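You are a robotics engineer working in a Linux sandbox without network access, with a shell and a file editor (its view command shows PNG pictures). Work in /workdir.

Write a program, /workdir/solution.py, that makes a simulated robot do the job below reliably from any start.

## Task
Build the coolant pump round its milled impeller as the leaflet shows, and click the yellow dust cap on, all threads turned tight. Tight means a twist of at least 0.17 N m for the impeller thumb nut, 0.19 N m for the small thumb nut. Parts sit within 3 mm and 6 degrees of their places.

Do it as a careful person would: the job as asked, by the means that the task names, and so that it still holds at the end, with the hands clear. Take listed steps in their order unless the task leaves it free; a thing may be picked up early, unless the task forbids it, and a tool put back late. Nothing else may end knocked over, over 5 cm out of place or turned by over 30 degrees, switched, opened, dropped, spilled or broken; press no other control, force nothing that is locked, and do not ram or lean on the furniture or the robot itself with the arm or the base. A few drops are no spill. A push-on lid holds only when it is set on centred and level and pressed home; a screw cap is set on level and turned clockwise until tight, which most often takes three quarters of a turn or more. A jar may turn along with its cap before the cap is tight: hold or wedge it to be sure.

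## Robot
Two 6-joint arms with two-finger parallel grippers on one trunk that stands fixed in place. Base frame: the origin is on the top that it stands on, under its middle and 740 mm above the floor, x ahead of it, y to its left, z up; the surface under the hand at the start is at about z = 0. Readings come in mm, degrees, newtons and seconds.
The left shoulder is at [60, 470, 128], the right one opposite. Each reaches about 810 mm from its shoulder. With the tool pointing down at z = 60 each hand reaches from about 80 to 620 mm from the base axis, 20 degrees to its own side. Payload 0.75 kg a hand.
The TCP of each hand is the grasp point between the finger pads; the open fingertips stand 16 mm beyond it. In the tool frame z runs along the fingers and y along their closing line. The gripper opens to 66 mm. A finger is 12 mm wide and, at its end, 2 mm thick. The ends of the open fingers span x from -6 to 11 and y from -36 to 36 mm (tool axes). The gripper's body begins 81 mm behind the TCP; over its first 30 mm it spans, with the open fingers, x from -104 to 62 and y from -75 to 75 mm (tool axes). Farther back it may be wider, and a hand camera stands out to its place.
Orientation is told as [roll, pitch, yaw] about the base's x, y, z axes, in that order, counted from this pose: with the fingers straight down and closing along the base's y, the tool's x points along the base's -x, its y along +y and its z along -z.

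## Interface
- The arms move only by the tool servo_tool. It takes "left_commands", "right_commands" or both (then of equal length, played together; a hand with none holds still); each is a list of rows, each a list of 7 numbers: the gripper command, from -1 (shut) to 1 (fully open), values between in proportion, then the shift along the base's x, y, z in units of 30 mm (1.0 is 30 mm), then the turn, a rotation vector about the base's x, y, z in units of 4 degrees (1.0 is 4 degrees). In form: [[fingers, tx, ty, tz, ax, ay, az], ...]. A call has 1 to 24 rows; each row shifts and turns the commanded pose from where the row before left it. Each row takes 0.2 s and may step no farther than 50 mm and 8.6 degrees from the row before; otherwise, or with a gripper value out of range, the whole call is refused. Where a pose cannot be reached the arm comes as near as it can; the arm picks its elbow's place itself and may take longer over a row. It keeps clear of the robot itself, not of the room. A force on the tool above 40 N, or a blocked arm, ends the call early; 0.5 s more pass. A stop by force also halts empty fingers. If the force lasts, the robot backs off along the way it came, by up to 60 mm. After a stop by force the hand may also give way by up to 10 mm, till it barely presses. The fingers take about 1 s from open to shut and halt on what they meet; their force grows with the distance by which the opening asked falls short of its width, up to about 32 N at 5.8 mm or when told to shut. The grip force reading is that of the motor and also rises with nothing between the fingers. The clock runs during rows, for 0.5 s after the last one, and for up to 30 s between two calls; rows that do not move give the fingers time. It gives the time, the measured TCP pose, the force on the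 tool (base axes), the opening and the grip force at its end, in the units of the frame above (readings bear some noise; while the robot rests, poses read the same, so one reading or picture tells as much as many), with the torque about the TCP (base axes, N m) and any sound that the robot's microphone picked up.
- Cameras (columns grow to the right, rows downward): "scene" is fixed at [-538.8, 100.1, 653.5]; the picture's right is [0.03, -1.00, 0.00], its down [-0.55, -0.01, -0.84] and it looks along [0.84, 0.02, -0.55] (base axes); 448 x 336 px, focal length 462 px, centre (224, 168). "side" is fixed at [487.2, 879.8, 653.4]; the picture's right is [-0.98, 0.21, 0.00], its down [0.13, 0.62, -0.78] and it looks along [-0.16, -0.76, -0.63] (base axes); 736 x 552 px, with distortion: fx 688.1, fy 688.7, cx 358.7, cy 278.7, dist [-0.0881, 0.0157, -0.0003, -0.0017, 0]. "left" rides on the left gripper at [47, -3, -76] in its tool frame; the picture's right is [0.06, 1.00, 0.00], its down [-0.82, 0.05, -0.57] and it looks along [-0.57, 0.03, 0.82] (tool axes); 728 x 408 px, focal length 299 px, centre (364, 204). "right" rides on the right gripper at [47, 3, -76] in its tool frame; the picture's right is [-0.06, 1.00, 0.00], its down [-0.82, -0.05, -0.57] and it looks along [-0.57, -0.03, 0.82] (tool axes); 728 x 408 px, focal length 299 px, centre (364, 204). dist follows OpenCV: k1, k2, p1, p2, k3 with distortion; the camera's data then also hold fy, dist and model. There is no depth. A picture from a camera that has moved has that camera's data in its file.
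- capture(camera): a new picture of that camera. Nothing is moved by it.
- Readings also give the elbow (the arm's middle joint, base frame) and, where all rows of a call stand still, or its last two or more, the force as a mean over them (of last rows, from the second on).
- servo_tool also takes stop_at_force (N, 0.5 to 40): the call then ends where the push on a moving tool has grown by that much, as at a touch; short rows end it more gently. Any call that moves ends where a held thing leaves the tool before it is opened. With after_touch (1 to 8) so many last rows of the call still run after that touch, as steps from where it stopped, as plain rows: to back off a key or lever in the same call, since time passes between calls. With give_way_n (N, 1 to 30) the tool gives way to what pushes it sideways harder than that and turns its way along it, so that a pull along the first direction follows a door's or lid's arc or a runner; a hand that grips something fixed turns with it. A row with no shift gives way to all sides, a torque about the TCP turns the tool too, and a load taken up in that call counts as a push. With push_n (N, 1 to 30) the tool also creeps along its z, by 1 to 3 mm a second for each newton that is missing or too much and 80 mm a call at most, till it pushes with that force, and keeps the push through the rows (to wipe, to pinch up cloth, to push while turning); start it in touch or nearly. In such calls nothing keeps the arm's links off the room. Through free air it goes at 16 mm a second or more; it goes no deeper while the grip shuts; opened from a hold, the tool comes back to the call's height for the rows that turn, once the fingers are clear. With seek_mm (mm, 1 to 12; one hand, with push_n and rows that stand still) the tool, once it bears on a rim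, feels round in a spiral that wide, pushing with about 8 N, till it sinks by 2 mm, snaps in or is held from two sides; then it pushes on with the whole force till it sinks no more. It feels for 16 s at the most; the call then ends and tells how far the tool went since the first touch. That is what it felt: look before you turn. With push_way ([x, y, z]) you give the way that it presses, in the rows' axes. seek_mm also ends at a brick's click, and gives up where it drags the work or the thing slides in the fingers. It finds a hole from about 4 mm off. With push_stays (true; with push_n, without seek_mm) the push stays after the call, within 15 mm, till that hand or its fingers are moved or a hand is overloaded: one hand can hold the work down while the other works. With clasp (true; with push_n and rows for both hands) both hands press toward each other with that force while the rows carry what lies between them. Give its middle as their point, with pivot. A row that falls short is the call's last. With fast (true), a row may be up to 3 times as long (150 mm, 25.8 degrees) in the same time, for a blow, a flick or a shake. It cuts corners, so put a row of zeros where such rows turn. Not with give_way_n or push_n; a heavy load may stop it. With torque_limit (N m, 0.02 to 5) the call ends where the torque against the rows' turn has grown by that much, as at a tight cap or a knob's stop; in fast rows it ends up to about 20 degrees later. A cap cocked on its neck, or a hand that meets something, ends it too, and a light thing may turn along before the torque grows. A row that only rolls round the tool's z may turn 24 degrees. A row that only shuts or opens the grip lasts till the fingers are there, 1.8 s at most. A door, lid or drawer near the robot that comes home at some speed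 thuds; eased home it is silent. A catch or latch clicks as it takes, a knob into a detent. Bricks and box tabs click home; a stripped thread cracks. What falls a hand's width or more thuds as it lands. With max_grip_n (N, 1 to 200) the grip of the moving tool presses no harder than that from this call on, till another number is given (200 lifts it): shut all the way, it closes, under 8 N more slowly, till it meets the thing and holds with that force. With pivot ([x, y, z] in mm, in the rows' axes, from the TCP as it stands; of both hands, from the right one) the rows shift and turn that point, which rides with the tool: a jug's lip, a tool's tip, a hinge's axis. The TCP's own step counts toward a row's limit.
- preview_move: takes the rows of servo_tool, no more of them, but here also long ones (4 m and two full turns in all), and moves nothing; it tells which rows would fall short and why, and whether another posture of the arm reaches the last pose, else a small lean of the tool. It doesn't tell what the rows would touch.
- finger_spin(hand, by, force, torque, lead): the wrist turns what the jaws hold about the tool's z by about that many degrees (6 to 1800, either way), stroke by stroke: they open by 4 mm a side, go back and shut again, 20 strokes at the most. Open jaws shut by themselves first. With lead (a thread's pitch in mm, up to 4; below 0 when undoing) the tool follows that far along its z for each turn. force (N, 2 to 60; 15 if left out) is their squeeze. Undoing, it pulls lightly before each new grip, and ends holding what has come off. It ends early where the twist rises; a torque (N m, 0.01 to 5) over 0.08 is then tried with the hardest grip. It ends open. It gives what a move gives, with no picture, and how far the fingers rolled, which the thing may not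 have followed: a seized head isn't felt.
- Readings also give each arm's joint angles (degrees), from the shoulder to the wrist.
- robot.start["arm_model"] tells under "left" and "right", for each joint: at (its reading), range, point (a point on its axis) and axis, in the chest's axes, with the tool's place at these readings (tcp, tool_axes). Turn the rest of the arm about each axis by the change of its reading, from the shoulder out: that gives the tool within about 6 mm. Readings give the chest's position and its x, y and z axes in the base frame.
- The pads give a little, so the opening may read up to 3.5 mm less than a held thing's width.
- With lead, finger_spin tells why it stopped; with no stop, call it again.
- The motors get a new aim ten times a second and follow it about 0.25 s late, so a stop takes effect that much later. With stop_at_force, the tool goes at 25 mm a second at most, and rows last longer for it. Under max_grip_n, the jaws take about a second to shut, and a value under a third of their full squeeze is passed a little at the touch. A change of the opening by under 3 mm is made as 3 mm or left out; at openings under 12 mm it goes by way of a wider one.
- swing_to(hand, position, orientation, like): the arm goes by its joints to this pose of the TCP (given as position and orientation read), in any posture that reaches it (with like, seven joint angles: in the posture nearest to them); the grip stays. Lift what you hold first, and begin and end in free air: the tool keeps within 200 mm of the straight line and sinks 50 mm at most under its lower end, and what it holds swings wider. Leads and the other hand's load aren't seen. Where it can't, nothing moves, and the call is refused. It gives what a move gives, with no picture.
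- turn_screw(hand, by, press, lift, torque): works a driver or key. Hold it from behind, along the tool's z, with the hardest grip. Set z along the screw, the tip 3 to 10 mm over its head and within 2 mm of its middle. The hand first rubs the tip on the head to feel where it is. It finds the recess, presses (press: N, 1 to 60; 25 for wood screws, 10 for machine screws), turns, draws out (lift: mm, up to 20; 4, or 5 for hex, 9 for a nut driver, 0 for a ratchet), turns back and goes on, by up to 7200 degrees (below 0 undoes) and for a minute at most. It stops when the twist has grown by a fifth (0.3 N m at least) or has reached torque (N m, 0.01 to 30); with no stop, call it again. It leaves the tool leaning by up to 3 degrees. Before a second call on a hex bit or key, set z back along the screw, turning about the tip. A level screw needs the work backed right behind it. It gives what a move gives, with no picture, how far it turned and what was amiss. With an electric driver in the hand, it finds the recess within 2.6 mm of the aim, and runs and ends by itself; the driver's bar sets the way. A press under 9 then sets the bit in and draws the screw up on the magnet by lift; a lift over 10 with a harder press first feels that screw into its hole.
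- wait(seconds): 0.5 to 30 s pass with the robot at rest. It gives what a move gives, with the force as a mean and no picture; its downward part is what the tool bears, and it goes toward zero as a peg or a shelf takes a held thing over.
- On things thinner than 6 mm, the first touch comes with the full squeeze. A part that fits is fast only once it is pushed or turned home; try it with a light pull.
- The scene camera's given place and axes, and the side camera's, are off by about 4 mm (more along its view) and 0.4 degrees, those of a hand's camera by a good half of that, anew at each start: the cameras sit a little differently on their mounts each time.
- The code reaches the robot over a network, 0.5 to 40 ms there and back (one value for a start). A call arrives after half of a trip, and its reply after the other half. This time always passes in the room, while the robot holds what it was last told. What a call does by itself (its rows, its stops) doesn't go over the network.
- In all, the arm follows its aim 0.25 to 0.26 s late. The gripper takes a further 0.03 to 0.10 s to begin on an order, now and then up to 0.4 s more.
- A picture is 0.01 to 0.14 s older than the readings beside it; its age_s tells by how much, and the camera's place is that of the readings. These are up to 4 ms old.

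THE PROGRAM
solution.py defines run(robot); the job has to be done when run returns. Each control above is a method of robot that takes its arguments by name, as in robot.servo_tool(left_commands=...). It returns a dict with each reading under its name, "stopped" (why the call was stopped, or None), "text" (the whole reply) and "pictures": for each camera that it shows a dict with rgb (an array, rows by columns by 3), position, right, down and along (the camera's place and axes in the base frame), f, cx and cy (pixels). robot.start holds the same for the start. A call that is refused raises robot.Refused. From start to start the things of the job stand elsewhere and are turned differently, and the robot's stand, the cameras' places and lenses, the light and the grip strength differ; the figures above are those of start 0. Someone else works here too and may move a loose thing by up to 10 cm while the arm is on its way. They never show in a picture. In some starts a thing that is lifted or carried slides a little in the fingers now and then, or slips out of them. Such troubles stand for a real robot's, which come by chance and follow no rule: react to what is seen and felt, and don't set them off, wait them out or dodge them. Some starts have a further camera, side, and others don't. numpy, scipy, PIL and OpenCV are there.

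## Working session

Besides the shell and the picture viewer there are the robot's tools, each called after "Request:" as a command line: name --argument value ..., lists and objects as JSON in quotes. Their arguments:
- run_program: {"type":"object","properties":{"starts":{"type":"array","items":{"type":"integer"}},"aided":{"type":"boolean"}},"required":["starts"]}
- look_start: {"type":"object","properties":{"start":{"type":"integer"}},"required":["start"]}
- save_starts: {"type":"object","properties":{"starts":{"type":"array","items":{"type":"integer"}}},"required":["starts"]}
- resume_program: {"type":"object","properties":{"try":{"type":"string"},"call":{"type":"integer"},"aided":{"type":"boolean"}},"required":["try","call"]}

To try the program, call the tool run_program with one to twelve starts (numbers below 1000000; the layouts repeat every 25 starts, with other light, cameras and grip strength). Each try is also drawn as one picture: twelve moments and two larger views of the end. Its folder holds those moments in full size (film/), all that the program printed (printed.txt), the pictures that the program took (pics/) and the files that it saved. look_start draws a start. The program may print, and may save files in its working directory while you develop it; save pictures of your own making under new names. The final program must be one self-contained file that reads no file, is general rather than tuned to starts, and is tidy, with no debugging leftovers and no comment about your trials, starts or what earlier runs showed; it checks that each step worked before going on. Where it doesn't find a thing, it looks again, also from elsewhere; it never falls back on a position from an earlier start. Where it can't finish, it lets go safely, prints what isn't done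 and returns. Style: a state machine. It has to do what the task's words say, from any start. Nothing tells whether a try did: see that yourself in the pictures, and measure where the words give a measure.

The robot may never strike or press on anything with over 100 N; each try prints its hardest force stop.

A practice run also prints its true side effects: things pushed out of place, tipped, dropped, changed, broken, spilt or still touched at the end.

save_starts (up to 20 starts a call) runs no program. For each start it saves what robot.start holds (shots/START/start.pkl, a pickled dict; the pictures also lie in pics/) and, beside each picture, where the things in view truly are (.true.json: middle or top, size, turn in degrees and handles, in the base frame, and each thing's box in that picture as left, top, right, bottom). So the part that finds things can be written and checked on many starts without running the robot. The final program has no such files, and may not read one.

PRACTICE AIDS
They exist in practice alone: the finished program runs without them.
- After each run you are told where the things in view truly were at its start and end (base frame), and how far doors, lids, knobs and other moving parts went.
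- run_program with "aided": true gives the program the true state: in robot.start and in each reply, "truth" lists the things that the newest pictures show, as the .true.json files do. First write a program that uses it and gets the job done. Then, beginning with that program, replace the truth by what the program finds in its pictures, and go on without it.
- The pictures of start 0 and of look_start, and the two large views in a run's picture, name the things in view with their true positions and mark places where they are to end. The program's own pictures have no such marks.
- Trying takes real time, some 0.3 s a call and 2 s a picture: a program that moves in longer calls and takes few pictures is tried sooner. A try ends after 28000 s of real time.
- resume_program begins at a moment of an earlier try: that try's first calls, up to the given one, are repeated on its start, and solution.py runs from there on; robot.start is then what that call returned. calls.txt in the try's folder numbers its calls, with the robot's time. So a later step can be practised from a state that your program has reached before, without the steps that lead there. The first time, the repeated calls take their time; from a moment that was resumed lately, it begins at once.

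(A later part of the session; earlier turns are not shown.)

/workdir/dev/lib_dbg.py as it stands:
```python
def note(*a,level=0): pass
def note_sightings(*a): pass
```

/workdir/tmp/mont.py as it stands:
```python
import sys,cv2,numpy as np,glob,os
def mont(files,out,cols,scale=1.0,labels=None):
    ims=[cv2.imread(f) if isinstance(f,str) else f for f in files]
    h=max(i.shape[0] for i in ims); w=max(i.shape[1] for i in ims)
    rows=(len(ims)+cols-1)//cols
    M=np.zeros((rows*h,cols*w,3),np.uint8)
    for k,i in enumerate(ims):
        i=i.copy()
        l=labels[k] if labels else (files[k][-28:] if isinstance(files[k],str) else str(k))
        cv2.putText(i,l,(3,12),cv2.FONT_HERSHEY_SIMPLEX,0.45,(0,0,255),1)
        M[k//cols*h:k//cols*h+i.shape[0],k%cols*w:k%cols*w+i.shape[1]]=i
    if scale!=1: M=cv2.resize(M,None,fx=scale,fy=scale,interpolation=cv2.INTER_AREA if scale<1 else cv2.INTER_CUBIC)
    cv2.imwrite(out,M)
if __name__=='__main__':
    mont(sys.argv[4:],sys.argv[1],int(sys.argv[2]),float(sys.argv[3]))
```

```bash
cd /workdir && sed -n 1,290p src/i_job.py
```

```text
# ----------------------------------------------------------------------- job

class GiveUp(Exception):
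    """The job cannot be finished."""


class Job:
    """The state machine. Each state is a method that returns the next one."""

    TIGHT = 0.27        # N m

    def __init__(self, robot):
        self.robot, self.calibration = robot, Calibration()
        self.arms = [Arm(robot, hand, self.calibration) for hand in MOUNTS]
        self.room = Room(self.arms)
        self.planner, self.pedestal = Planner(self.arms, self.room), self.room.pedestal
        self.steps, self.tries, self.parked = list(STEPS), Counter(), []
        self.arm = self.thing = self.grasp = self.seat = self.last_place = None
        self.direct = False                 # whether the grasp serves for the seat
        self.turned, self.fast = 0.0, False  # how far a nut has been turned; whether it is tight, or the cap is home

    @property
    def step(self):
        return self.steps[0]

    def run(self, state=None):
        state = state or self.set_up
        try:
            while state:
                note_state(self, state)  #dbg
                try:
                    state = state()
                except (Trouble, self.robot.Refused) as trouble:
                    print(f"Trouble: {trouble}")
                    self.attempt("getting over trouble", 6)
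                    state = self.recover
        except GiveUp as reason:
            print(f"Giving up: {reason}")
            self.stand_down()
        print("Not done: " + ", ".join(step.kind.name for step in self.steps) if self.steps else "The pump is built.")

    def attempt(self, what, limit):
        self.tries[what] += 1
        if self.tries[what] > limit:
            raise GiveUp(f"{what} has failed {limit} times")

    # Moving and looking

    def travel(self, arm, goal):
        """Goes to a pose or to angles, after parking the other arm."""
        for other in self.arms:
            if other is not arm:
                self.park(other)
        if arm in self.parked:
            self.parked.remove(arm)
            arm.adrift = True       # a stop of the other arm resets this one's aim too
        self.drive(arm, arm.angles_for(goal) if goal.ndim == 2 else goal)

    def drive(self, arm, angles):
        for _ in range(3):
            if arm.follow(self.room.route(arm, angles)):
                return
            arm.rise(arm.pose[2, 3] + 30)
        raise Trouble(f"the {arm.hand} arm does not get through")

    def park(self, arm):
        if arm not in self.parked:
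            arm.opening = arm.opening if arm.load else arm.OPEN
            self.drive(arm, self.planner.parking(arm))
            self.parked.append(arm)

    def fixed_views(self):
        """New pictures of the fixed cameras, with both arms out of the way."""
        for arm in self.arms:
            self.park(arm)
        return [Picture(self.robot.capture(camera=name)["pictures"][name])
                for name in ("scene", "side") if name in self.robot.start["pictures"]]

    def look_round(self, hints):
        """A hand's picture of a piece of the table that has not been searched yet, if there is one."""
        arm, angles = self.planner.lookout(hints)
        if arm:
            self.travel(arm, angles)
            return arm.look()

    def see_pedestal(self, arm, picture, reach=0, least=0.33, if_hidden=False):
        """Improves the calibration by a picture of the pedestal. Tells whether it was seen where it is thought to be."""
        shape, T = self.pedestal.kind.shape, inverse(picture.camera) @ self.calibration.pedestal()
        screens = [(arm.load.kind.shape, inverse(arm.mount) @ arm.held)] if arm.load else []
        if reach < 20 and picture.visible_edges(shape, T, screens)[4].sum() < 18:
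            note("  pedestal hidden")  #dbg
            return if_hidden
        if reach > 10:
            fit = picture.search(shape, T, (30, 30, 10, 5, 5, 8), reach, range(-6, 7, 3), screens)
        else:
            fit = picture.fit(shape, T, (5, 5, 5, 2, 2, 2), screens=screens)
            if reach:
                fit = max(fit, picture.search(shape, T, (5, 5, 5, 2, 2, 2), reach, screens=screens), key=lambda f: f.worth)
        seen = fit.share > least and fit.count > 15 and self.calibration.learn(arm, fit, 60)
        note(f"  pedestal {seen} share {fit.share:.2f} n {fit.count:.0f}", step_between(T, fit.T), level=0 if not seen else 1 if reach else 2)  #dbg
        self.pedestal.T = self.calibration.pedestal()
        return seen

    def track_pedestal(self, arm, picture):
        """Like see_pedestal, for a pedestal that may have been pushed since it was last seen."""
        self.calibration.pedestal_nudged()
        if self.see_pedestal(arm, picture, 15):
            return True
        self.calibration.pedestal_anew(self.pedestal.T)
        return self.see_pedestal(arm, picture, 80, least=0.4)

    def see_load(self, arm, picture):
        """Finds how the load sits in the fingers."""
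        fit = fit_in_hand(picture, arm.load, arm.held, arm.mount, self.room.hiding(picture))
        note(f"  load share {fit.share:.2f}", step_between(arm.held, arm.mount @ fit.T), "w", arm.width, level=1 if norm(step_between(arm.held, arm.mount @ fit.T)) < 3 and fit.share > 0.5 else 0)  #dbg
        arm.held, arm.load.likeness = arm.mount @ fit.T, max(fit.share, 0.75)

    def see_seated(self, picture):
        """Where a picture shows the step's part at its seat or above it, if it does."""
        kind, back = self.step.kind, inverse(picture.camera)
        seat, screens = self.pedestal.T @ self.seat, self.room.hiding(picture)
        spread = (1, 1, 1.5, 1.5, 1.5, 3 if kind.period else 0.1)
        fits = [picture.fit(kind.shape, back @ seat @ pose(UP * height), spread, (4, 2.5, 1.5, 1.5), screens)
                for height in np.arange(0, self.step.entry + 3, 3)]
        fit = max(fits, key=lambda f: f.worth + 0.08 * (f is fits[0]))
        note(f" CHECK {kind.name} share {fit.share:.2f} n {fit.count:.0f}", step_between(back @ seat, fit.T), "seat", fits[0].share, "others", max(f.share for f in fits[2:]))  #dbg
        return picture.camera @ fit.T if fit.share > 0.45 else None

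    def sink(self, arm, T, point, least=1.0):
        """Creeps till a point of the tool is as at pose T, going down by least at any rate."""
        way = arm.miss(T, point)
        way[2] = min(way[2], -least)
        if not arm.creep(way):
            raise Trouble("the hand was stopped on its way down")

    def over_seat(self, height):
        """The tool's pose with the load that high above its seat."""
        return self.calibration.pedestal() @ pose(UP * height) @ self.seat @ inverse(self.arm.held)

    def off_seat(self):
        """How far the load's foot lies from its seat."""
        return -self.arm.miss(self.over_seat(0), self.arm.held[:3, 3])

    def lower(self, way_left, slow_above, limit):
        """Creeps down, by short steps at either end, till the hand pushes with limit or something snaps.

        way_left tells how far the load has to go; it is steered sideways only above slow_above.
        """
        arm = self.arm
        for _ in range(40):
            way = way_left()
            if arm.push > limit or way[2] > 4 or arm.heard("snap"):
                break
            down = 3 if -way[2] > slow_above - 4 else np.clip(-way[2] - 3, 3, 6)
            whole = arm.creep(np.r_[way[:2] * (-way[2] > slow_above), -down])
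            note("  lower", down, -way_left() @ rot_z(arm.angles[0]), arm.reply[arm.hand + "_ft_force"], level=1 if arm.push > limit else 2)  #dbg
            if not whole:
                break

    def take_hold(self):
        """Shuts the fingers on the chosen thing. Tells whether they hold something of its width."""
        arm, thing, kind = self.arm, self.thing, self.step.kind
        arm.grip(0, kind.squeeze)
        if abs(arm.width - kind.width + 1) > 4:
            note("  wrong width", arm.width)  #dbg
            return False
        self.room.forget(thing)
        self.room.pins_left, thing.in_holder = self.room.pins_left - thing.in_holder, False
        arm.load, arm.held, thing.likeness = thing, inverse(arm.pose) @ thing.T, 0.75
        arm.held[1, 3] -= carry(arm.held @ self.grasp, tip_for(kind))[1]
        self.see_load(arm, arm.look())
        return True

    def let_go(self, opening):
        arm = self.arm
        arm.ease()
        arm.load = None
        arm.grip(opening)
        arm.rise(max(arm.pose[2, 3] + 40, 150 * (norm(arm.pose[:2, 3] - self.pedestal.T[:2, 3]) < 100)))

    # States

    def set_up(self):
        pictures = {name: Picture(data) for name, data in self.robot.start["pictures"].items()}
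        for arm in self.arms:
            picture = pictures.pop(arm.hand, None)
            if picture is None or arm.width < arm.OPEN - 5:
                arm.grip(arm.OPEN)
                picture = arm.look()
            arm.find_mount(picture)
            arm.view = arm.mounted(picture)
        board, score = find_leaflet(list(pictures.values()))
        note("leaflet", board[:2, 3], bearing(board[:3, 0]), score)  #dbg
        self.room.add_leaflet(board)
        return self.find_pedestal

    def find_pedestal(self):
        self.attempt("finding the pedestal", 5)
        self.pedestal.T, self.room.searched[:] = None, False
        pictures = self.fixed_views()
        while all(pictures):
            found = [thing for picture in pictures for thing in sightings(picture, [self.pedestal.kind], self.room.fixtures)]
            if found:
                self.pedestal.T = max(found, key=lambda thing: thing.likeness).T
                self.calibration.pedestal_anew(self.pedestal.T)
                for picture in pictures:
                    self.room.observe(picture)
                return self.calibrate
            self.room.observe(pictures[0])
            pictures = [self.look_round([(np.array([250, 0]), 250, 1)])]
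        return self.find_pedestal

    def calibrate(self):
        """Each arm looks at the pedestal from three sides; once it knows its errors, one side will do."""
        for arm in [arm for arm in self.arms if not arm.calibrated] or [self.arm]:
            good, wanted = 0, 1 if arm.calibrated else 3
            for angles in self.planner.pedestal_views(arm):
                self.travel(arm, angles)
                picture = arm.look()
                good += self.see_pedestal(arm, picture, 15 if good else 60, least=0.4)
                if good == wanted:
                    break
            else:
                return self.find_pedestal
            arm.calibrated = True
            self.room.observe(arm.mounted(picture))
            note("offsets", arm.hand, self.calibration.errors(arm)[0], self.calibration.state[36:])  #dbg
        return self.carry_on

    def carry_on(self):
        """Takes up the step where it was left."""
        if self.arm and self.arm.load:
            return self.align
        return self.find if self.seat is None else self.check

    def next_step(self):
        self.tries.clear()
        self.last_place, self.seat, self.turned, self.fast = None, None, 0.0, False
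        return self.find if self.steps else self.finish

    def find(self):
        """Chooses the likeliest of the parts that the step may need."""
        things = [thing for thing in self.room.things if thing.kind is self.step.kind]
        if not things:
            return self.search
        near = self.arm.pose[:2, 3] if self.arm and self.last_place is not None else np.zeros(2)
        self.thing = max(things, key=lambda thing: thing.worth - norm(thing.T[:2, 3] - near) / 500)
        return self.approach

    def search(self):
        """Looks over the table, first with the fixed cameras, till the step's part is seen."""
        self.attempt(f"finding the {self.step.kind.name}", 6)
        room, kind = self.room, self.step.kind
        room.searched[:] = False
        hints = [(self.pedestal.T[:3, 3], 330, 1)] + [(self.last_place, 120, 4)] * (self.last_place is not None)
        hints += [(thing.T[:3, 3], 40, 20) for thing in room.things if thing.kind.colours == kind.colours and thing.scale < 0.7]
        pictures = self.fixed_views()
        while all(pictures):
            for picture in pictures:
                room.observe(picture)
            if any(thing.kind is kind for thing in room.things):
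                return self.find
            pictures = [self.look_round(hints)]
        room.mirages.clear()
        return self.search

    def approach(self):
        """Hovers by the part till a picture confirms it and the best grasp lies straight ahead."""
        kind, hover = self.step.kind, None
        self.attempt(f"getting to the {kind.name}", 16)
        self.last_place = self.thing.T[:3, 3]
        for _ in range(4):
            cost, plan = self.planner.plan(self.thing, self.step, self.arm if hover is not None else None)
            if plan is None:
                break
            arm, self.grasp, self.direct = plan
            note(f" plan {arm.hand} lean {np.degrees(np.arcsin(self.grasp[2, 0])):.0f} direct {self.direct} cost {cost:.0f}", arm.angles_for(self.thing.T @ self.grasp), self.thing.T[:3, 3], level=1 if hover is not None else 0)  #dbg
            T = self.thing.T @ self.grasp
            if hover is not None and arm is self.arm and norm(step_between(hover, T)) < 20:
                if arm.reaches([T @ pose(-30 * UP), T]):
                    return self.pick
                self.planner.banned.append((arm, T))
                continue
            self.arm, hover, arm.opening = arm, T, arm.OPEN
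            self.travel(arm, self.planner.hover(arm, self.thing, T))
            seen = [thing for thing in self.room.observe(arm.look()) if thing.kind is kind and thing.likeness > 0.42]
            if not seen:
                break
            if self.thing not in seen and self.thing in self.room.things and kind is not NUT:
                self.room.forget(self.thing)
```

```bash
cd /workdir && sed -n 290,540p src/i_job.py; cat dev/x_dbg.py
```

```text
                self.room.forget(self.thing)
            self.thing = min(seen, key=lambda thing: norm(thing.T[:3, 3] - self.thing.T[:3, 3]))
        else:
            return self.approach
        self.room.forget(self.thing)
        if self.thing.scale < 1:
            self.room.mirages.append(self.thing)
        return self.find

    def pick(self):
        arm, thing, kind = self.arm, self.thing, self.step.kind
        self.attempt(f"gripping the {kind.name}", 8)
        tip, deep = tip_for(kind), kind.height - kind.grip_z

        def short_of_grasp(distance):
            return thing.T @ self.grasp @ pose(-distance * UP)

        arm.opening = opening_for(kind)
        arm.glide(short_of_grasp(deep + 32))
        arm.glide(short_of_grasp(deep + 22))
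        self.sink(arm, short_of_grasp(deep + 10), tip)
        picture = arm.look()
        start = inverse(picture.camera) @ thing.T
        spread = (2, 2, 0.5, 2, 2, 0.1) if kind is PIN else (5, 5, 1.5, 0.4, 0.4, 5 if kind.period else 0.1)
        fit = picture.search(kind.shape, start, spread, 6, screens=self.room.hiding(picture))
        note(f"  spot share {fit.share:.2f}", step_between(start, fit.T), level=1)  #dbg
        if fit.share < 0.4:
            return self.approach
        thing.T = picture.camera @ fit.T if kind is PIN else level(picture.camera @ fit.T)
        for distance in (deep + 3, deep / 2 + 1, 2.5, 0.3):
            self.sink(arm, short_of_grasp(distance), tip, 0.3)
        miss = step_between(short_of_grasp(0), arm.pose)
        note("  at grasp", miss, level=1)  #dbg
        if norm(arm.miss(short_of_grasp(0), tip)) > 3.5 or not self.take_hold():
            arm.grip(opening_for(kind))
            arm.glide(short_of_grasp(deep + 30))
            return self.approach
        arm.rise(arm.pose[2, 3] + 24, 8)
        arm.glide(arm.pose @ pose(-30 * UP))
        self.see_load(arm, arm.look())
        return self.align if self.direct else self.set_down

    def set_down(self):
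        """Puts the load on a free piece of the table, to take it anew from there."""
        arm = self.arm
        self.attempt(f"moving the {self.step.kind.name}", 5)
        thing, place = arm.load, self.planner.resting_place(arm, self.step)
        if place is None:
            raise GiveUp("there is no free place on the table")
        self.seat = None
        self.travel(arm, pose(UP * 50) @ place @ inverse(arm.held))
        self.see_load(arm, arm.look())
        arm.glide(pose(UP * 22) @ place @ inverse(arm.held))
        self.lower(lambda: -UP * (arm.pose @ arm.held)[2, 3], 50, min(arm.push, 6) + 6)
        T = level(arm.pose @ arm.held)
        note("  set down at", T[:3, 3], arm.push)  #dbg
        thing.T = pose(T[:3, 3] * [1, 1, 0], T[:3, :3] if thing.kind.period else None)
        self.let_go(opening_for(thing.kind) - 4)
        self.room.things.append(thing)
        self.thing = thing
        return self.approach

    def align(self):
        """Brings the load just over what guides it, watching the pedestal on the way down."""
        arm, step = self.arm, self.step
        self.attempt(f"lining up the {step.kind.name}", 10)
        costs = self.planner.seat_costs(arm, step, inverse(arm.held)[None], elbow=35)[0]
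        if costs.min() > NEVER / 2 or step.pitch and abs(arm.held[2, 2]) < np.cos(np.radians(4)):
            return self.set_down
        self.seat = step.seats[costs.argmin()]
        high = max(step.entry + 40, STUD_TOP + 20 - self.seat[2, 3])
        self.travel(arm, self.planner.overview(arm, self.over_seat(high)))
        picture = arm.look()
        self.see_load(arm, picture)
        if not self.track_pedestal(arm, picture):
            return self.find_pedestal
        if norm(self.off_seat()[:2]) > 12:
            self.travel(arm, self.over_seat(high))
        arm.glide(self.over_seat(step.entry + 28))
        arm.glide(self.over_seat(step.entry + 20))
        for height in (14, 9, 5, 2):
            self.sink(arm, self.over_seat(step.entry + height), arm.held[:3, 3])
            if height < 10:
                picture = arm.look()
                if height == 5:
                    self.see_load(arm, picture)
                if not self.see_pedestal(arm, picture, 8 * (height == 9), if_hidden=True):
                    return self.back_off
            note("  off", height, (self.off_seat() - UP * (step.entry + height)) @ rot_z(arm.angles[0]), rotvec((arm.pose @ inverse(self.over_seat(0)))[:3, :3]), level=1 if height == 2 else 2)  #dbg
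        return self.insert if norm(self.off_seat()[:2]) < 1.15 + 0.1 * self.tries[f"lining up the {step.kind.name}"] else self.back_off

    def back_off(self):
        self.arm.rise(self.over_seat(self.step.entry + 38)[2, 3], 6)
        return self.align

    def insert(self):
        """Lowers the load to where it rests; if it catches on a rim, the hand feels round for the way in."""
        arm, step = self.arm, self.step
        limit, slack = min(arm.push, 6) + step.push, min(3.2, (step.entry - step.rest) / 2 + 0.3)
        for last in (False, True):
            self.lower(lambda: -self.off_seat() + UP * step.rest, step.entry - step.rest, limit)
            if self.off_seat()[2] < step.rest + slack:
                self.fast = arm.heard("snap")
                return self.screw if step.pitch else self.press if step.kind is CAP and not self.fast else self.release
            if not last:
                arm.seek(step.push + 4)
                note("  sought", self.off_seat(), arm.reply[arm.hand + "_ft_force"], arm.reply["text"][:400])  #dbg
        return self.back_off

    def screw(self):
        """Turns a nut down, stroke by stroke and slowly toward the end, till it is tight."""
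        arm, step, kind = self.arm, self.step, self.step.kind
        arm.load, thread = None, 360 * step.rest / step.pitch
        arm.ease(0.5)
        for _ in range(40):
            start, easy = arm.angles[5], thread - 60 - self.turned
            by, pace = (easy, 23) if easy > 5 else (100, 5)
            free = arm.twist(max(min(by, 150 - start), 0), pace, torque_limit=0.12)
            self.turned += arm.angles[5] - start
            note(f"  stroke {self.turned:.0f} tip", carry(inverse(self.pedestal.T @ self.seat) @ arm.pose, tip_for(kind)), f"j6 {arm.angles[5]:.0f} w {arm.width} Tq {arm.torque:.2f}", arm.reply[arm.hand + "_ft_force"], arm.slack, level=1)  #dbg
            if abs(arm.width - kind.width + 1) > 4:
                raise Trouble(f"the fingers have lost the {kind.name}")
            if (not free or arm.torque > 0.12) and self.tighten():
                self.fast = True
                return self.release
            if not free or arm.angles[5] > 140:
                self.regrip(max(step.rest * (1 - self.turned / thread), 0))
        raise GiveUp(f"the {kind.name} does not get tight")

    def regrip(self, height):
        """Winds the open hand back and takes a nut that stands that high above its seat, upright and on its axis."""
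        arm, kind = self.arm, self.step.kind
        arm.ease()
        arm.grip(kind.width + 9)
        arm.twist(-150 - arm.angles[5])
        place = carry(self.pedestal.T @ self.seat, UP * (height + kind.grip_z))
        T = pose(place, righting(-arm.pose[:3, 2]) @ arm.pose[:3, :3]) @ pose(-tip_for(kind))
        way = arm.miss(T, tip_for(kind))
        if norm(way[:2]) > 1.8 or abs(way[2]) > 2.5 or norm(step_between(arm.pose, T)[3:]) > 1.5:
            arm.glide(T)
            note("  recentre", way, arm.miss(T, tip_for(kind)), level=1)  #dbg
        arm.ease(0.3)
        if norm(arm.miss(T, tip_for(kind))) > 6:
            raise Trouble(f"the hand has strayed from the {kind.name}")
        arm.grip(0)

    def tighten(self):
        """Turns on in small steps while the twist grows. Tells whether it has reached its mark."""
        arm, last = self.arm, 0.0
        for count in range(16):
            if arm.angles[5] > 165:
                break
            arm.twist(2.5)
            twist, last = (arm.torque + last) / 2, arm.torque
            note(f"  tighten j6 {arm.angles[5]:.1f} Tq {arm.torque:.3f}", level=1)  #dbg
            if twist > self.TIGHT or count == 15 and twist > 0.21:
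                return True
            if count > 3 and twist < 0.07:
                break
        return False

    def press(self):
        """Lets the cap go and pushes it home with the shut fingertips."""
        arm, kind = self.arm, self.step.kind
        note("  cap rests", self.off_seat())  #dbg
        top = carry(self.pedestal.T @ self.seat, UP * kind.height)
        self.let_go(let_go_at(kind))
        arm.grip(0)
        arm.glide(shifted(arm.pose, top + 18 * UP - carry(arm.pose, TIP)))
        self.lower(lambda: top - carry(arm.pose, TIP), 6, 32)
        self.fast = arm.heard("snap") or carry(arm.pose, TIP)[2] < top[2] + 2.3
        return self.release

    def release(self):
        self.let_go(let_go_at(self.step.kind))
        return self.check

    def check(self):
        """Looks, from elsewhere too if need be, whether the part sits on its seat."""
        arm, step, kind = self.arm, self.step, self.step.kind
        tracked = False
        for angles in [None, *self.planner.pedestal_views(arm)[:3]]:
            if angles is not None:
                arm.opening = arm.OPEN
                self.travel(arm, angles)
            picture = arm.look()
            tracked = self.track_pedestal(arm, picture)
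            T = self.see_seated(picture) if tracked else None
            if T is not None:
                break
        else:
            if not tracked:
                return self.find_pedestal
            self.last_place, self.seat, self.fast = self.pedestal.T[:3, 3], None, False
            return self.find
        note_truth(self)  #dbg
        if T[2, 3] > self.seat[2, 3] + 3.5 or (step.pitch or kind is CAP) and not self.fast:
            self.thing.T = T
            return self.retake
        self.pedestal.kind.shape = self.pedestal.kind.shape.joined(kind.shape, bearing(self.seat[:3, 0]), self.seat[2, 3], self.seat[:2, 3], 0.5)
        self.steps.pop(0)
        return self.next_step

    def retake(self):
        """Grips a part anew that is on the pedestal but not home."""
        arm, kind = self.arm, self.step.kind
        self.attempt(f"seating the {kind.name}", 4)
        T, deep = self.thing.T @ self.grasp, kind.height - kind.grip_z
        arm.opening, self.fast = let_go_at(kind) + 2, False
        self.travel(arm, shifted(T, UP * max(deep + 35, 150 - T[2, 3])))
        self.see_pedestal(arm, arm.look(), 15)
        arm.glide(shifted(T, UP * (deep + 20)))
        for height in (deep + 10, deep + 3, deep / 2 + 1, 2.5, 0.3):
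            self.sink(arm, shifted(T, UP * height), tip_for(kind), 0.3)
        return self.insert if self.take_hold() else self.release

    def recover(self):
        """Gets the hand into free air after trouble, and starts the step over."""
        for arm in self.arms:
            if arm.load and arm.width < 0.4 * arm.load.kind.width:
                self.last_place, arm.load = arm.pose[:3, 3], None
            if arm not in self.parked:
                if not arm.load:
                    arm.grip(max(arm.opening, arm.width + 8))
                arm.rise(max(arm.pose[2, 3] + 20, 150))
        if self.pedestal.T is None or not all(arm.calibrated for arm in self.arms):
            return self.find_pedestal
        return self.carry_on

    def finish(self):
        for arm in self.arms:
            self.park(arm)

    def stand_down(self):
        """Puts down what is held and clears the hands, as far as that can be done."""
        self.tries.clear()
        for action in [self.set_down] * bool(self.arm and self.arm.load) + [self.recover, self.finish]:
            with contextlib.suppress(Trouble, GiveUp, self.robot.Refused):
                action()


def run(robot):
    Job(robot).run()


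# ---- development harness
import pickle,time,sys
np.set_printoptions(suppress=True,precision=1,linewidth=220)
KINDS={'shaft seal':SEAL,'bronze spacer':SPACER,'milled impeller':IMPELLER,'dowel pin':PIN,'pump casing':CASING,'inlet cover':COVER,'impeller thumb nut':IMPELLER_NUT,'dust cap':CAP,'small thumb nut':NUT,'dowel holder':HOLDER}
class Spy:
    def __init__(s,robot): s.r=robot; s.start=robot.start; s.Refused=robot.Refused; s.truth=robot.start.get('truth'); s.n=0; s.last=robot.start; s.cams=[]
    def __getattr__(s,name):
        f=getattr(s.r,name)
        def g(**k):
            try: r=f(**k)
            except s.Refused as e: s.n+=1; note('REFUSED',name,str(e)[:300]); raise
            s.n+=1; s.last=r
            if r.get('truth'): s.truth=r['truth']
            if sounds(r): note('SOUND',sounds(r))
            return r
        return g
def sounds(r): return [l[:120] for l in r.get('text','').split('\n') if 'sound' in l.lower() or 'heard' in l.lower()]
JOINTS=[]; SPY=None; LOG=None; CAMS=[]; _print=print
def note(*a,level=0):
    s=f'[{SPY.n}] '+' '.join(f'{x:.2f}' if isinstance(x,float) else str(x) for x in a)
    LOG.write(f'{level} {s}\n'); LOG.flush()
    if level<0: _print(s)
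def print(*a): note(*a,level=-1)
def note_sightings(pic,seen):
    note('  sees',', '.join(f'{t.kind.name.split()[0]}-{t.kind.name.split()[-1]} {t.T[0,3]:.0f},{t.T[1,3]:.0f} {t.likeness:.2f}/{t.scale:.1f}' for t in seen),level=1)
def note_truth(job):
    tr=SPY.truth
    if not tr: return
    p=[t for t in tr if t['name']=='pump pedestal']
    if not p: return
    P=pose([*p[0]['centre'][:2],0],rot_z(p[0]['yaw'])); c=carry(P@job.seat,[0,0,8])
    ts=[t for t in tr if KINDS.get(t['name']) is job.step.kind]
    if ts:
        t=min(ts,key=lambda t:norm(t['centre']-c)); note('   truth',t['name'],carry(inverse(P),t['centre']),t['foot_top_z'],'tilt',t['tilt'],'ped',p[0]['centre'][:2],p[0]['yaw'])
class _P(pickle.Pickler):
    def persistent_id(s,o):
        if isinstance(o,Spy): return ('robot',)
        if isinstance(o,Kind) and o.name!='pedestal': return ('kind',o.name)
        if isinstance(o,Step): return ('step',STEPS.index(o))
        if isinstance(o,type) and globals().get(o.__name__) is o and o.__module__==__name__: return ('class',o.__name__)
class _U(pickle.Unpickler):
    def persistent_load(s,p):
        if p[0]=='robot': return SPY
        if p[0]=='step': return STEPS[p[1]]
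        if p[0]=='kind': return [k for k in globals().values() if isinstance(k,Kind) and k.name==p[1]][0]
        return globals()[p[1]]
def note_state(job,state):
    name=state.__name__
    note('==',name,job.step.kind.name if job.steps else '',f"t={SPY.last.get('time',0):.0f}",level=0)
    if name in ('next_step','recover','align','screw','press','find_pedestal','check','insert','pick','set_down'):
        for v in [a.view for a in job.arms]: v._edge_maps=v._colours=None; v.rgb=v.tone=None
        for a in job.arms: a.reply={k:v for k,v in a.reply.items() if k!='pictures'}
        with open(f'ck_{SPY.n}.pkl','wb') as f: _P(f).dump((SPY.n,SPY.truth,job,name))
    if name==STOP_AT[0] and len(STEPS)-len(job.steps)>=STOP_AT[1]: raise SystemExit
_look=Arm.look
def _logged(arm):
    p=_look(arm); CAMS.append(dict(n=SPY.n,hand=arm.hand,camera=p.camera,mount=arm.mount,width=arm.width,ped=arm.calibration.pedestal(),held=arm.held if arm.load else None,load=arm.load and arm.load.kind.name,truth=SPY.truth,doubt=p.doubt)); return p
Arm.look=_logged
def run(robot):
    global SPY,LOG
    SPY=Spy(robot); LOG=open('log.txt','w'); t0=time.process_time()
    try:
        if FROM: SPY.n,SPY.truth,job,name=_U(open(FROM,'rb')).load(); job.__dict__={**dict(turned=0.,fast=False),**job.__dict__}; (experiment(job) if 'experiment' in globals() else job.run(getattr(job,name)))
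        else: Job(SPY).run()
    except SystemExit: pass
    except Exception:
        import traceback; note(traceback.format_exc()[-900:],level=-1)
    finally: pickle.dump(CAMS,open('cams.pkl','wb')); pickle.dump(JOINTS,open('joints.pkl','wb')); _print('calls',SPY.n,'cpu',round(time.process_time()-t0))
```

```bash
cd /workdir && cat tmp/b2.py | head -80; cat dev/lg; cat dev/ed.py dev/ck.py; sed -n 1,80p dev/lib.py
```

```text
import sys,re; sys.path.insert(0,'/workdir/dev')
from ck import *
from scipy.optimize import differential_evolution
_,tr,job,name=ck('020_start205',615); arms={a.hand:a for a in job.arms}; room=job.room
out=pickle.load(open('/workdir/tmp/bound.pkl','rb'))
S=[];Y=[];AN=[];EL=[]
for h,o,aims,t in out:
    if not o: continue
    m=re.search(r'\(row (\d+)',t); k=int(m[1])-1 if m else None; A=arms[h]
    sel=[(22,0),(20,0)] if k is None else [(k,1),(k-1,0)] if k>12 else []
    for kk,y in sel:
        T=A.linkage.forward(aims[kk]); hb=hand_balls(66); el,wr,_=A.linkage.joints(aims[kk]); o0=A.linkage.shoulder*[1,1,0]
        S.append(np.vstack([carry(T,hb[:,:3]),wr])-o0); Y.append(y); AN.append(aims[kk]); EL.append(el-o0)
S=np.array(S);Y=np.array(Y);AN=np.array(AN);EL=np.array(EL);R=np.r_[hand_balls(66)[:,3],30]
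sh=np.array([0,0,128.])
def seg(P,a,b):
    d=b-a; t=np.clip(((P-a[...,None,:])*d[...,None,:]).sum(-1)/(d*d).sum(-1)[...,None],0,1); return norm(P-a[...,None,:]-t[...,None]*d[...,None,:],axis=-1)
def parts(x):
    g=[(solid([(0,0,x[0],0,0,x[1])]).gap(S)-R).min(1),(solid([(0,0,x[2],0,0,x[3])]).gap(S)-R).min(1),(solid(boxes=[(-100,0,0,x[4],x[5],0,x[6])]).gap(S)-R).min(1),x[7]+x[8]*(AN[:,1]+20)-AN[:,2]]
    return np.array(g)
def loss(x):
    g=parts(x).min(0); return np.maximum(np.where(Y==1,g+2,2-g),0).clip(0,15).sum()
r=differential_evolution(loss,[(60,160),(10,90),(40,130),(60,220),(40,160),(20,120),(20,120),(140,175),(-.5,.5)],seed=0,maxiter=60,popsize=12,tol=1e-3)
print(r.x,r.fun,len(Y)); g=parts(r.x); G=g.min(0)
print('short',np.round(np.sort(G[Y==1]))); print('ok',np.round(np.sort(G[Y==0]))); print(np.bincount(g.argmin(0)[Y==1]))
#!/bin/bash
# lg run level [grep-from] 
awk -v L=${2:-0} '$1<=L || $1 !~ /^-?[0-9]$/ {sub(/^-?[0-9] /,""); print}' /workdir/runs/$1/log.txt | cut -c1-${W:-200}
def sub(f,a,b,n=1):
    f='/workdir/'+f
    s=open(f).read(); assert s.count(a)>=1,(f,a); assert n==0 or s.count(a)==n,(f,a,s.count(a)); open(f,'w').write(s.replace(a,b))
import sys; sys.path.insert(0,'/workdir/dev')
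from lib import *
class _U(pickle.Unpickler):
    def persistent_load(s,p):
        if p[0]=='robot': return None
        if p[0]=='step': return STEPS[p[1]]
        if p[0]=='kind': return [k for k in list(globals().values()) if isinstance(k,Kind) and k.name==p[1]][0]
        return globals()[p[1]]
    def find_class(s,m,n):
        import lib
        if hasattr(lib,n) and not m.startswith(('numpy','collections','builtins')): return getattr(lib,n)
        return super().find_class(m,n)
def ck(run,n): return _U(open(f'/workdir/runs/{run}/ck_{n}.pkl','rb')).load()
import sys,glob,pickle,json,time
sys.path.insert(0,'/workdir/tmp')
for _f in sorted(glob.glob('/workdir/src/*.py')): exec(compile(open(_f).read(),_f,'exec'))
np.set_printoptions(suppress=True,precision=2,linewidth=190)
from mont import mont
exec(open('/workdir/dev/lib_dbg.py').read())
def overlay(pic,items,s=2,box=None,gam=1.):
    im=cv2.resize(pic.rgb[:,:,::-1],None,fx=s,fy=s,interpolation=cv2.INTER_CUBIC)
    if gam!=1: im=cv2.convertScaleAbs((im/255.)**gam*255)
    for it in items:
        sh,T=it[:2]; scr=it[2] if len(it)>2 else ()
        _,P,uv,n,w=pic.visible_edges(sh,T,scr)
        if not len(uv): continue
        off,st,br=pic.find_edges(uv,n,1.5)
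        for p,o,t in zip(uv,off,st):
            cv2.circle(im,tuple(int(x) for x in np.round(((p+.5)*s-.5)*16)),int(16*max(1,s/3)),(0,255,0) if abs(o)<.8 and t>3 else (0,0,255),-1,cv2.LINE_AA,4)
    if box: im=im[int(box[1]*s):int(box[3]*s),int(box[0]*s):int(box[2]*s)]
    return im
def read_pose(r,h): return pose(r[h+'_position'],Rotation.from_euler('xyz',r[h+'_orientation'],degrees=True).as_matrix()@DOWN)
def shape_fit(make,par,free,views,rounds=6,reach=(3,2,1.5,1.5,1.5,1.5),spread=(30,30,30,8,8,8),sig=2.,verbose=True):
    """views: list of [pic,T,extra]; joint GN over shape params and poses"""
    par=dict(par); p0=dict(par)
    for it in range(rounds):
        A=np.eye(len(free))/sig**2; bb=np.array([(p0[k]-par[k])/sig**2 for k in free]); sc=[]
        for v in views:
            pic=v[0]; ex=v[2:] ; sh=make(par,*ex)
            f=pic.fit(sh,v[1],spread,reaches=(reach[min(it,len(reach)-1)],)); v[1]=T=f.T; sc.append(f.share)
            idx,P,uv,n,w=pic.visible_edges(sh,T); r=reach[min(it,len(reach)-1)]
            if len(idx)<8: continue
            off,st,br=pic.find_edges(uv,n,r); eye=inverse(T)[:3,3]
            Js=[]
            for k in free:
                P2=make({**par,k:par[k]+.01},*ex).edges(eye)[0][idx]; Js.append(((pic.project(carry(T,P2))-uv)*n).sum(1)/.01)
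            Jp=[((pic.project(carry(nudge(T,np.eye(6)[i]*.01),P))-uv)*n).sum(1)/.01 for i in range(6)]+[-br]
            Js=np.array(Js).T; Jp=np.array(Jp).T
            W=w*st**2/(st**2+9)/(1+(off/(r/2.5))**2)**2/.25
            Hp=Jp.T@(Jp*W[:,None])+np.diag(1/np.r_[spread,.25]**2); C=Js.T@(Jp*W[:,None]); Hi=np.linalg.inv(Hp)
            A+=Js.T@(Js*W[:,None])-C@Hi@C.T; bb+=Js.T@(W*off)-C@Hi@(Jp.T@(W*off))
        d=np.linalg.solve(A,bb)
        for k,x in zip(free,d): par[k]+=x
    if verbose:
        sd=np.sqrt(np.diag(np.linalg.inv(A)))
        print('share',np.round(sc,2)); print(', '.join(f'{k}={par[k]:.2f}±{s:.2f}' for k,s in zip(free,sd)))
    return par
KINDS={'shaft seal':SEAL,'bronze spacer':SPACER,'milled impeller':IMPELLER,'dowel pin':PIN,'pump casing':CASING,'inlet cover':COVER,'impeller thumb nut':IMPELLER_NUT,'dust cap':CAP,'small thumb nut':NUT,'dowel holder':HOLDER}
def judge(thing,truth,tol=30):
    c=[(norm(np.array(t['centre'][:2])-thing.T[:2,3]),t['name']) for t in truth if t['name'] in KINDS and t['name']!='dowel pin']
    d,n=min(c); return ('ok' if KINDS[n] is thing.kind else n) if d<tol else 'none',d
def cams(run): return {c['n']:c for c in pickle.load(open(f'/workdir/runs/{run}/cams.pkl','rb'))}
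def load_pic(run,n,cam=None):
    fs=sorted([f for f in glob.glob(f'/workdir/runs/{run}/pics/*.png') if f.endswith(('left.png','right.png'))],key=lambda f:int(f.split('/')[-1].split('_')[0])); C=list(cams(run)); f=fs[len(fs)-len(C)+C.index(n)]; d=json.load(open(f[:-4]+'.json')); d['rgb']=cv2.imread(f)[:,:,::-1]; p=Picture(d); c=cams(run).get(n)
    if c and cam in (None,c['hand']):
        p.camera,p.doubt=c['camera'],c['doubt']; cov=np.zeros_like(p.free)
        for o in finger_outlines(c['width']): cv2.fillPoly(cov,[np.round(p.project(carry(inverse(c['mount']),o))).astype(np.int32)],1)
        p.free=1-cv2.dilate(cov,np.ones((7,7),np.uint8))
    return p,c
```

```bash
cd /workdir && dev/lg 020_start208 1 | head -70; echo ------; dev/lg 020_start205 0 | tail -30; echo -----; dev/lg 020_start218 0 | tail -40
```

```text
[0] == set_up shaft seal t=0
[0] leaflet [514. -42.] -131.00 1.1520565
[0] == find_pedestal shaft seal t=0
[6]   sees impeller-impeller 167,283 0.90/0.4, inlet-cover 232,-83 0.77/0.5, dowel-holder 95,-168 0.81/0.5, small-nut 36,105 0.87/0.5, small-nut 130,212 0.84/0.5, dust-cap -4,-100 0.78/0.6, bronze-spa
[6]   sees impeller-impeller 175,277 0.92/0.6, casing-casing 500,149 0.80/0.6, small-nut 138,209 0.81/0.6, small-nut 42,102 0.77/0.6, small-nut 344,25 0.76/0.5, bronze-spacer 506,403 0.73/0.7, shaft-s
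[6] == calibrate shaft seal t=0
[9]   pedestal True share 0.81 n 170 [-11.9 -12.8  -2.7  -3.1   1.2  -2.4]
[11]   pedestal True share 0.81 n 163 [ 0.1  1.8 -0.5 -0.4 -0.1 -0. ]
[14]   pedestal True share 0.83 n 160 [-0.2  1.4 -0.4  0.2 -0.   0. ]
[14]   sees inlet-cover 244,-89 0.82/0.8, dust-cap 9,-105 0.88/0.7, impeller-impeller 187,278 0.83/1.4, small-nut 150,209 0.83/1.2, dowel-holder 110,-173 0.69/0.6, dowel-pin 86,-181 0.30/0.6, dowel-pi
[14] offsets left [ 0.2 -0.2  0.3 -0.3 -3.4 -1.7] [ 286.6  119.8 -135.2]
[18]   pedestal True share 0.87 n 167 [-5.3  1.3  3.7  0.5  1.5 -4.1]
[20]   pedestal True share 0.84 n 75 [-0.5 -0.7  0.2 -0.1  0.1 -0. ]
[23]   pedestal True share 0.86 n 70 [ 0.6 -0.3  0.1 -0.2 -0.1  0.1]
[23]   sees casing-casing 507,145 0.88/0.7, inlet-cover 236,-92 0.79/1.1, small-nut 349,16 0.81/0.9
[23] offsets right [-1.3  0.   0.   0.9  1.3 -4.7] [ 281.9  116.9 -135.9]
[23] == carry_on shaft seal t=0
[23] == find shaft seal t=0
[23] == approach shaft seal t=0
[23]  plan left lean 0 direct True cost 5 [-38.8  17.3 109.6   0.4  56.6 -37.6] [353.9 226.6  -0.6]
[27]   sees casing-casing 507,145 0.81/1.2, impeller-nut 427,290 0.79/1.6, shaft-seal 362,220 0.78/1.9
[27]  plan left lean 0 direct True cost 1 [-38.8  18.7 107.    0.4  57.8 -37.6] [361.8 220.2   0.8]
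[28] == pick shaft seal t=0
[32]   spot share 0.78 [ 0.2  0.  -0.   0.  -0.   0. ]
[36]   at grasp [ 0.2  0.  -0.9 -0.2  0.2  0.3]
[38]   load share 0.79 [-0.4  0.  -0.3 -0.1 -0.3 -0. ] w 27.10
[41]   load share 0.80 [ 0.1  0.  -0.1 -0.1 -0.  -0. ] w 27.10
[41] == align shaft seal t=0
[41]   overview [ 96.6 106.4 110.7 107.   95.6 106.2  73.5  73.6]
[43]   load share 0.75 [ 0.   0.  -0.1  0.1  0.1  0. ] w 27.10
[43]   pedestal True share 0.80 n 95 [-0.2 -0.1 -0.1  0.1 -0.  -0.1]
[48]   pedestal True share 0.80 n 96 [-0.3  0.1  0.   0.1  0.1 -0.1]
[50]   load share 0.75 [ 0.   0.  -0.1  0.   0.1  0. ] w 27.10
[52]   off 2 [ 0.4 -0.4  0.2] [ 0.2  0.2 -0.3]
[52] == insert shaft seal t=0
[68]   lower 3.00 [ 0.3  0.1 -2.2] [-0.4, 1.3, 21.9]
[68] == release shaft seal t=81
[71] == check shaft seal t=86
[72]   pedestal True share 0.76 n 125 [ 0.4 -0.  -0.3 -0.1 -0.   0. ]
[72]  CHECK shaft seal share 0.76 n 34 [-0.3  0.1 -0.5 -0.  -0.3 -0. ] seat 0.76 others 0.68
[72]    truth shaft seal [-0.7 -0.7 45. ] [40.0, 49.0] tilt 0 ped [276.0, 120.0] -135.00
[72] == next_step bronze spacer t=0
[72] == find bronze spacer t=0
[72] == approach bronze spacer t=0
[72]  plan right lean -24 direct True cost 25 [ 87.1 -13.5 154.    5.5  14.4  -5.4] [  73.7 -207.7   -0.4]
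[76]   sees dowel-holder 101,-174 0.66/1.6, dowel-pin 77,-181 0.75/1.6, dowel-pin 125,-167 0.91/1.6
[76] Traceback (most recent call last):
  File "solution.py", line 2024, in run
    else: Job(SPY).run()
          ~~~~~~~~~~~~^^
  File "solution.py", line 1459, in run
    state = state()
  File "solution.py", line 1722, in approach
    self.room.mirages += [self.thing] * (self.thing.scale < 1)
                         ~~~~~~~~~~~~~^~~~~~~~~~~~~~~~~~~~~~~~
TypeError: can't multiply sequence by non-int of type 'numpy.bool'

------
chest 
[679]   stopped: .4]
right_elbow: [-32.8, -563.1, 404.1]
right hand out of reach, approached as far as the arm can: row 5 (row 5: the arm would meet the robot's body; short by 8.0 mm and 0.0 degrees)
right joints allow a turn about the tool's z of: [60.0, 0.0]
chest 
[681] Trouble: the right arm does not get through
[681] == recover small thumb nut t=841
[683] == carry_on small thumb nut t=843
[683] == find small thumb nut t=843
[683] == approach small thumb nut t=843
[683]  plan right lean 0 direct True cost 14 [ 44.6 -27.3 159.3  -2.3  48.1 -32.3] [ 160.9 -373.9   -0.7]
[684]   stopped: .1]
right_elbow: [-39.1, -567.2, 400.9]
right hand out of reach, approached as far as the arm can: row 3 (row 3: the arm would meet the robot's body; short by 3.0 mm and 0.0 degrees)
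right joints allow a turn about the tool's z of: [60.0, 0.0]
chest 
[687]   stopped: .0]
right_elbow: [-32.9, -562.0, 404.9]
right hand out of reach, approached as far as the arm can: row 5 (row 5: the arm would meet the robot's body; short by 7.0 mm and 0.0 degrees)
right joints allow a turn about the tool's z of: [60.0, 0.0]
chest 
[690]   stopped: .9]
right_elbow: [-33.0, -562.9, 404.2]
right hand out of reach, approached as far as the arm can: row 5 (row 5: the arm would meet the robot's body; short by 8.0 mm and 0.0 degrees)
right joints allow a turn about the tool's z of: [60.0, 0.0]
chest 
[692] Trouble: the right arm does not get through
[692] Giving up: getting over trouble has failed 6 times
[695] Not done: small thumb nut, dust cap
-----
right_position: [200.4, -322.0, 252.2]
right_orientation: [1.9, -0
[776] REFUSED swing_to it found no way there; nothing moved
[777]   stopped: 0, 23.1]
left_elbow: [6.9, 328.1, 392.9]
left hand out of reach, approached as far as the arm can: row 1 (row 1: the arm would meet the robot's body; short by 31.0 mm and 3.0 degrees)
right_position: [200.4, -322.0, 252.2]
right_orientation: [1.9, -0
[778] REFUSED swing_to it found no way there; nothing moved
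[779]   stopped: 0, 23.1]
left_elbow: [6.9, 328.1, 392.9]
left hand out of reach, approached as far as the arm can: row 1 (row 1: the arm would meet the robot's body; short by 31.0 mm and 3.0 degrees)
right_position: [200.4, -322.0, 252.2]
right_orientation: [1.9, -0
[779]   route gap -10 ends [ -3.3 100. ]
[780] REFUSED swing_to it found no way there; nothing moved
[781]   stopped: 0, 23.1]
left_elbow: [6.9, 328.1, 392.9]
left hand out of reach, approached as far as the arm can: row 1 (row 1: the arm would meet the robot's body; short by 26.0 mm and 2.0 degrees)
right_position: [200.4, -322.0, 252.2]
right_orientation: [1.9, -0
[782] REFUSED swing_to it found no way there; nothing moved
[783]   stopped: 0, 23.1]
left_elbow: [6.9, 328.1, 392.9]
left hand out of reach, approached as far as the arm can: row 1 (row 1: the arm would meet the robot's body; short by 31.0 mm and 3.0 degrees)
right_position: [200.4, -322.0, 252.2]
right_orientation: [1.9, -0
[784] REFUSED swing_to it found no way there; nothing moved
[785]   stopped: 0, 23.1]
left_elbow: [6.9, 328.1, 392.9]
left hand out of reach, approached as far as the arm can: row 1 (row 1: the arm would meet the robot's body; short by 31.0 mm and 3.0 degrees)
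right_position: [200.4, -322.0, 252.2]
right_orientation: [1.9, -0
[786] REFUSED swing_to it found no way there; nothing moved
[787]   stopped: 0, 23.1]
left_elbow: [6.9, 328.1, 392.9]
left hand out of reach, approached as far as the arm can: row 1 (row 1: the arm would meet the robot's body; short by 30.0 mm and 3.0 degrees)
right_position: [200.4, -322.0, 252.2]
right_orientation: [1.9, -0
[787] Not done: small thumb nut, small thumb nut, dust cap
```

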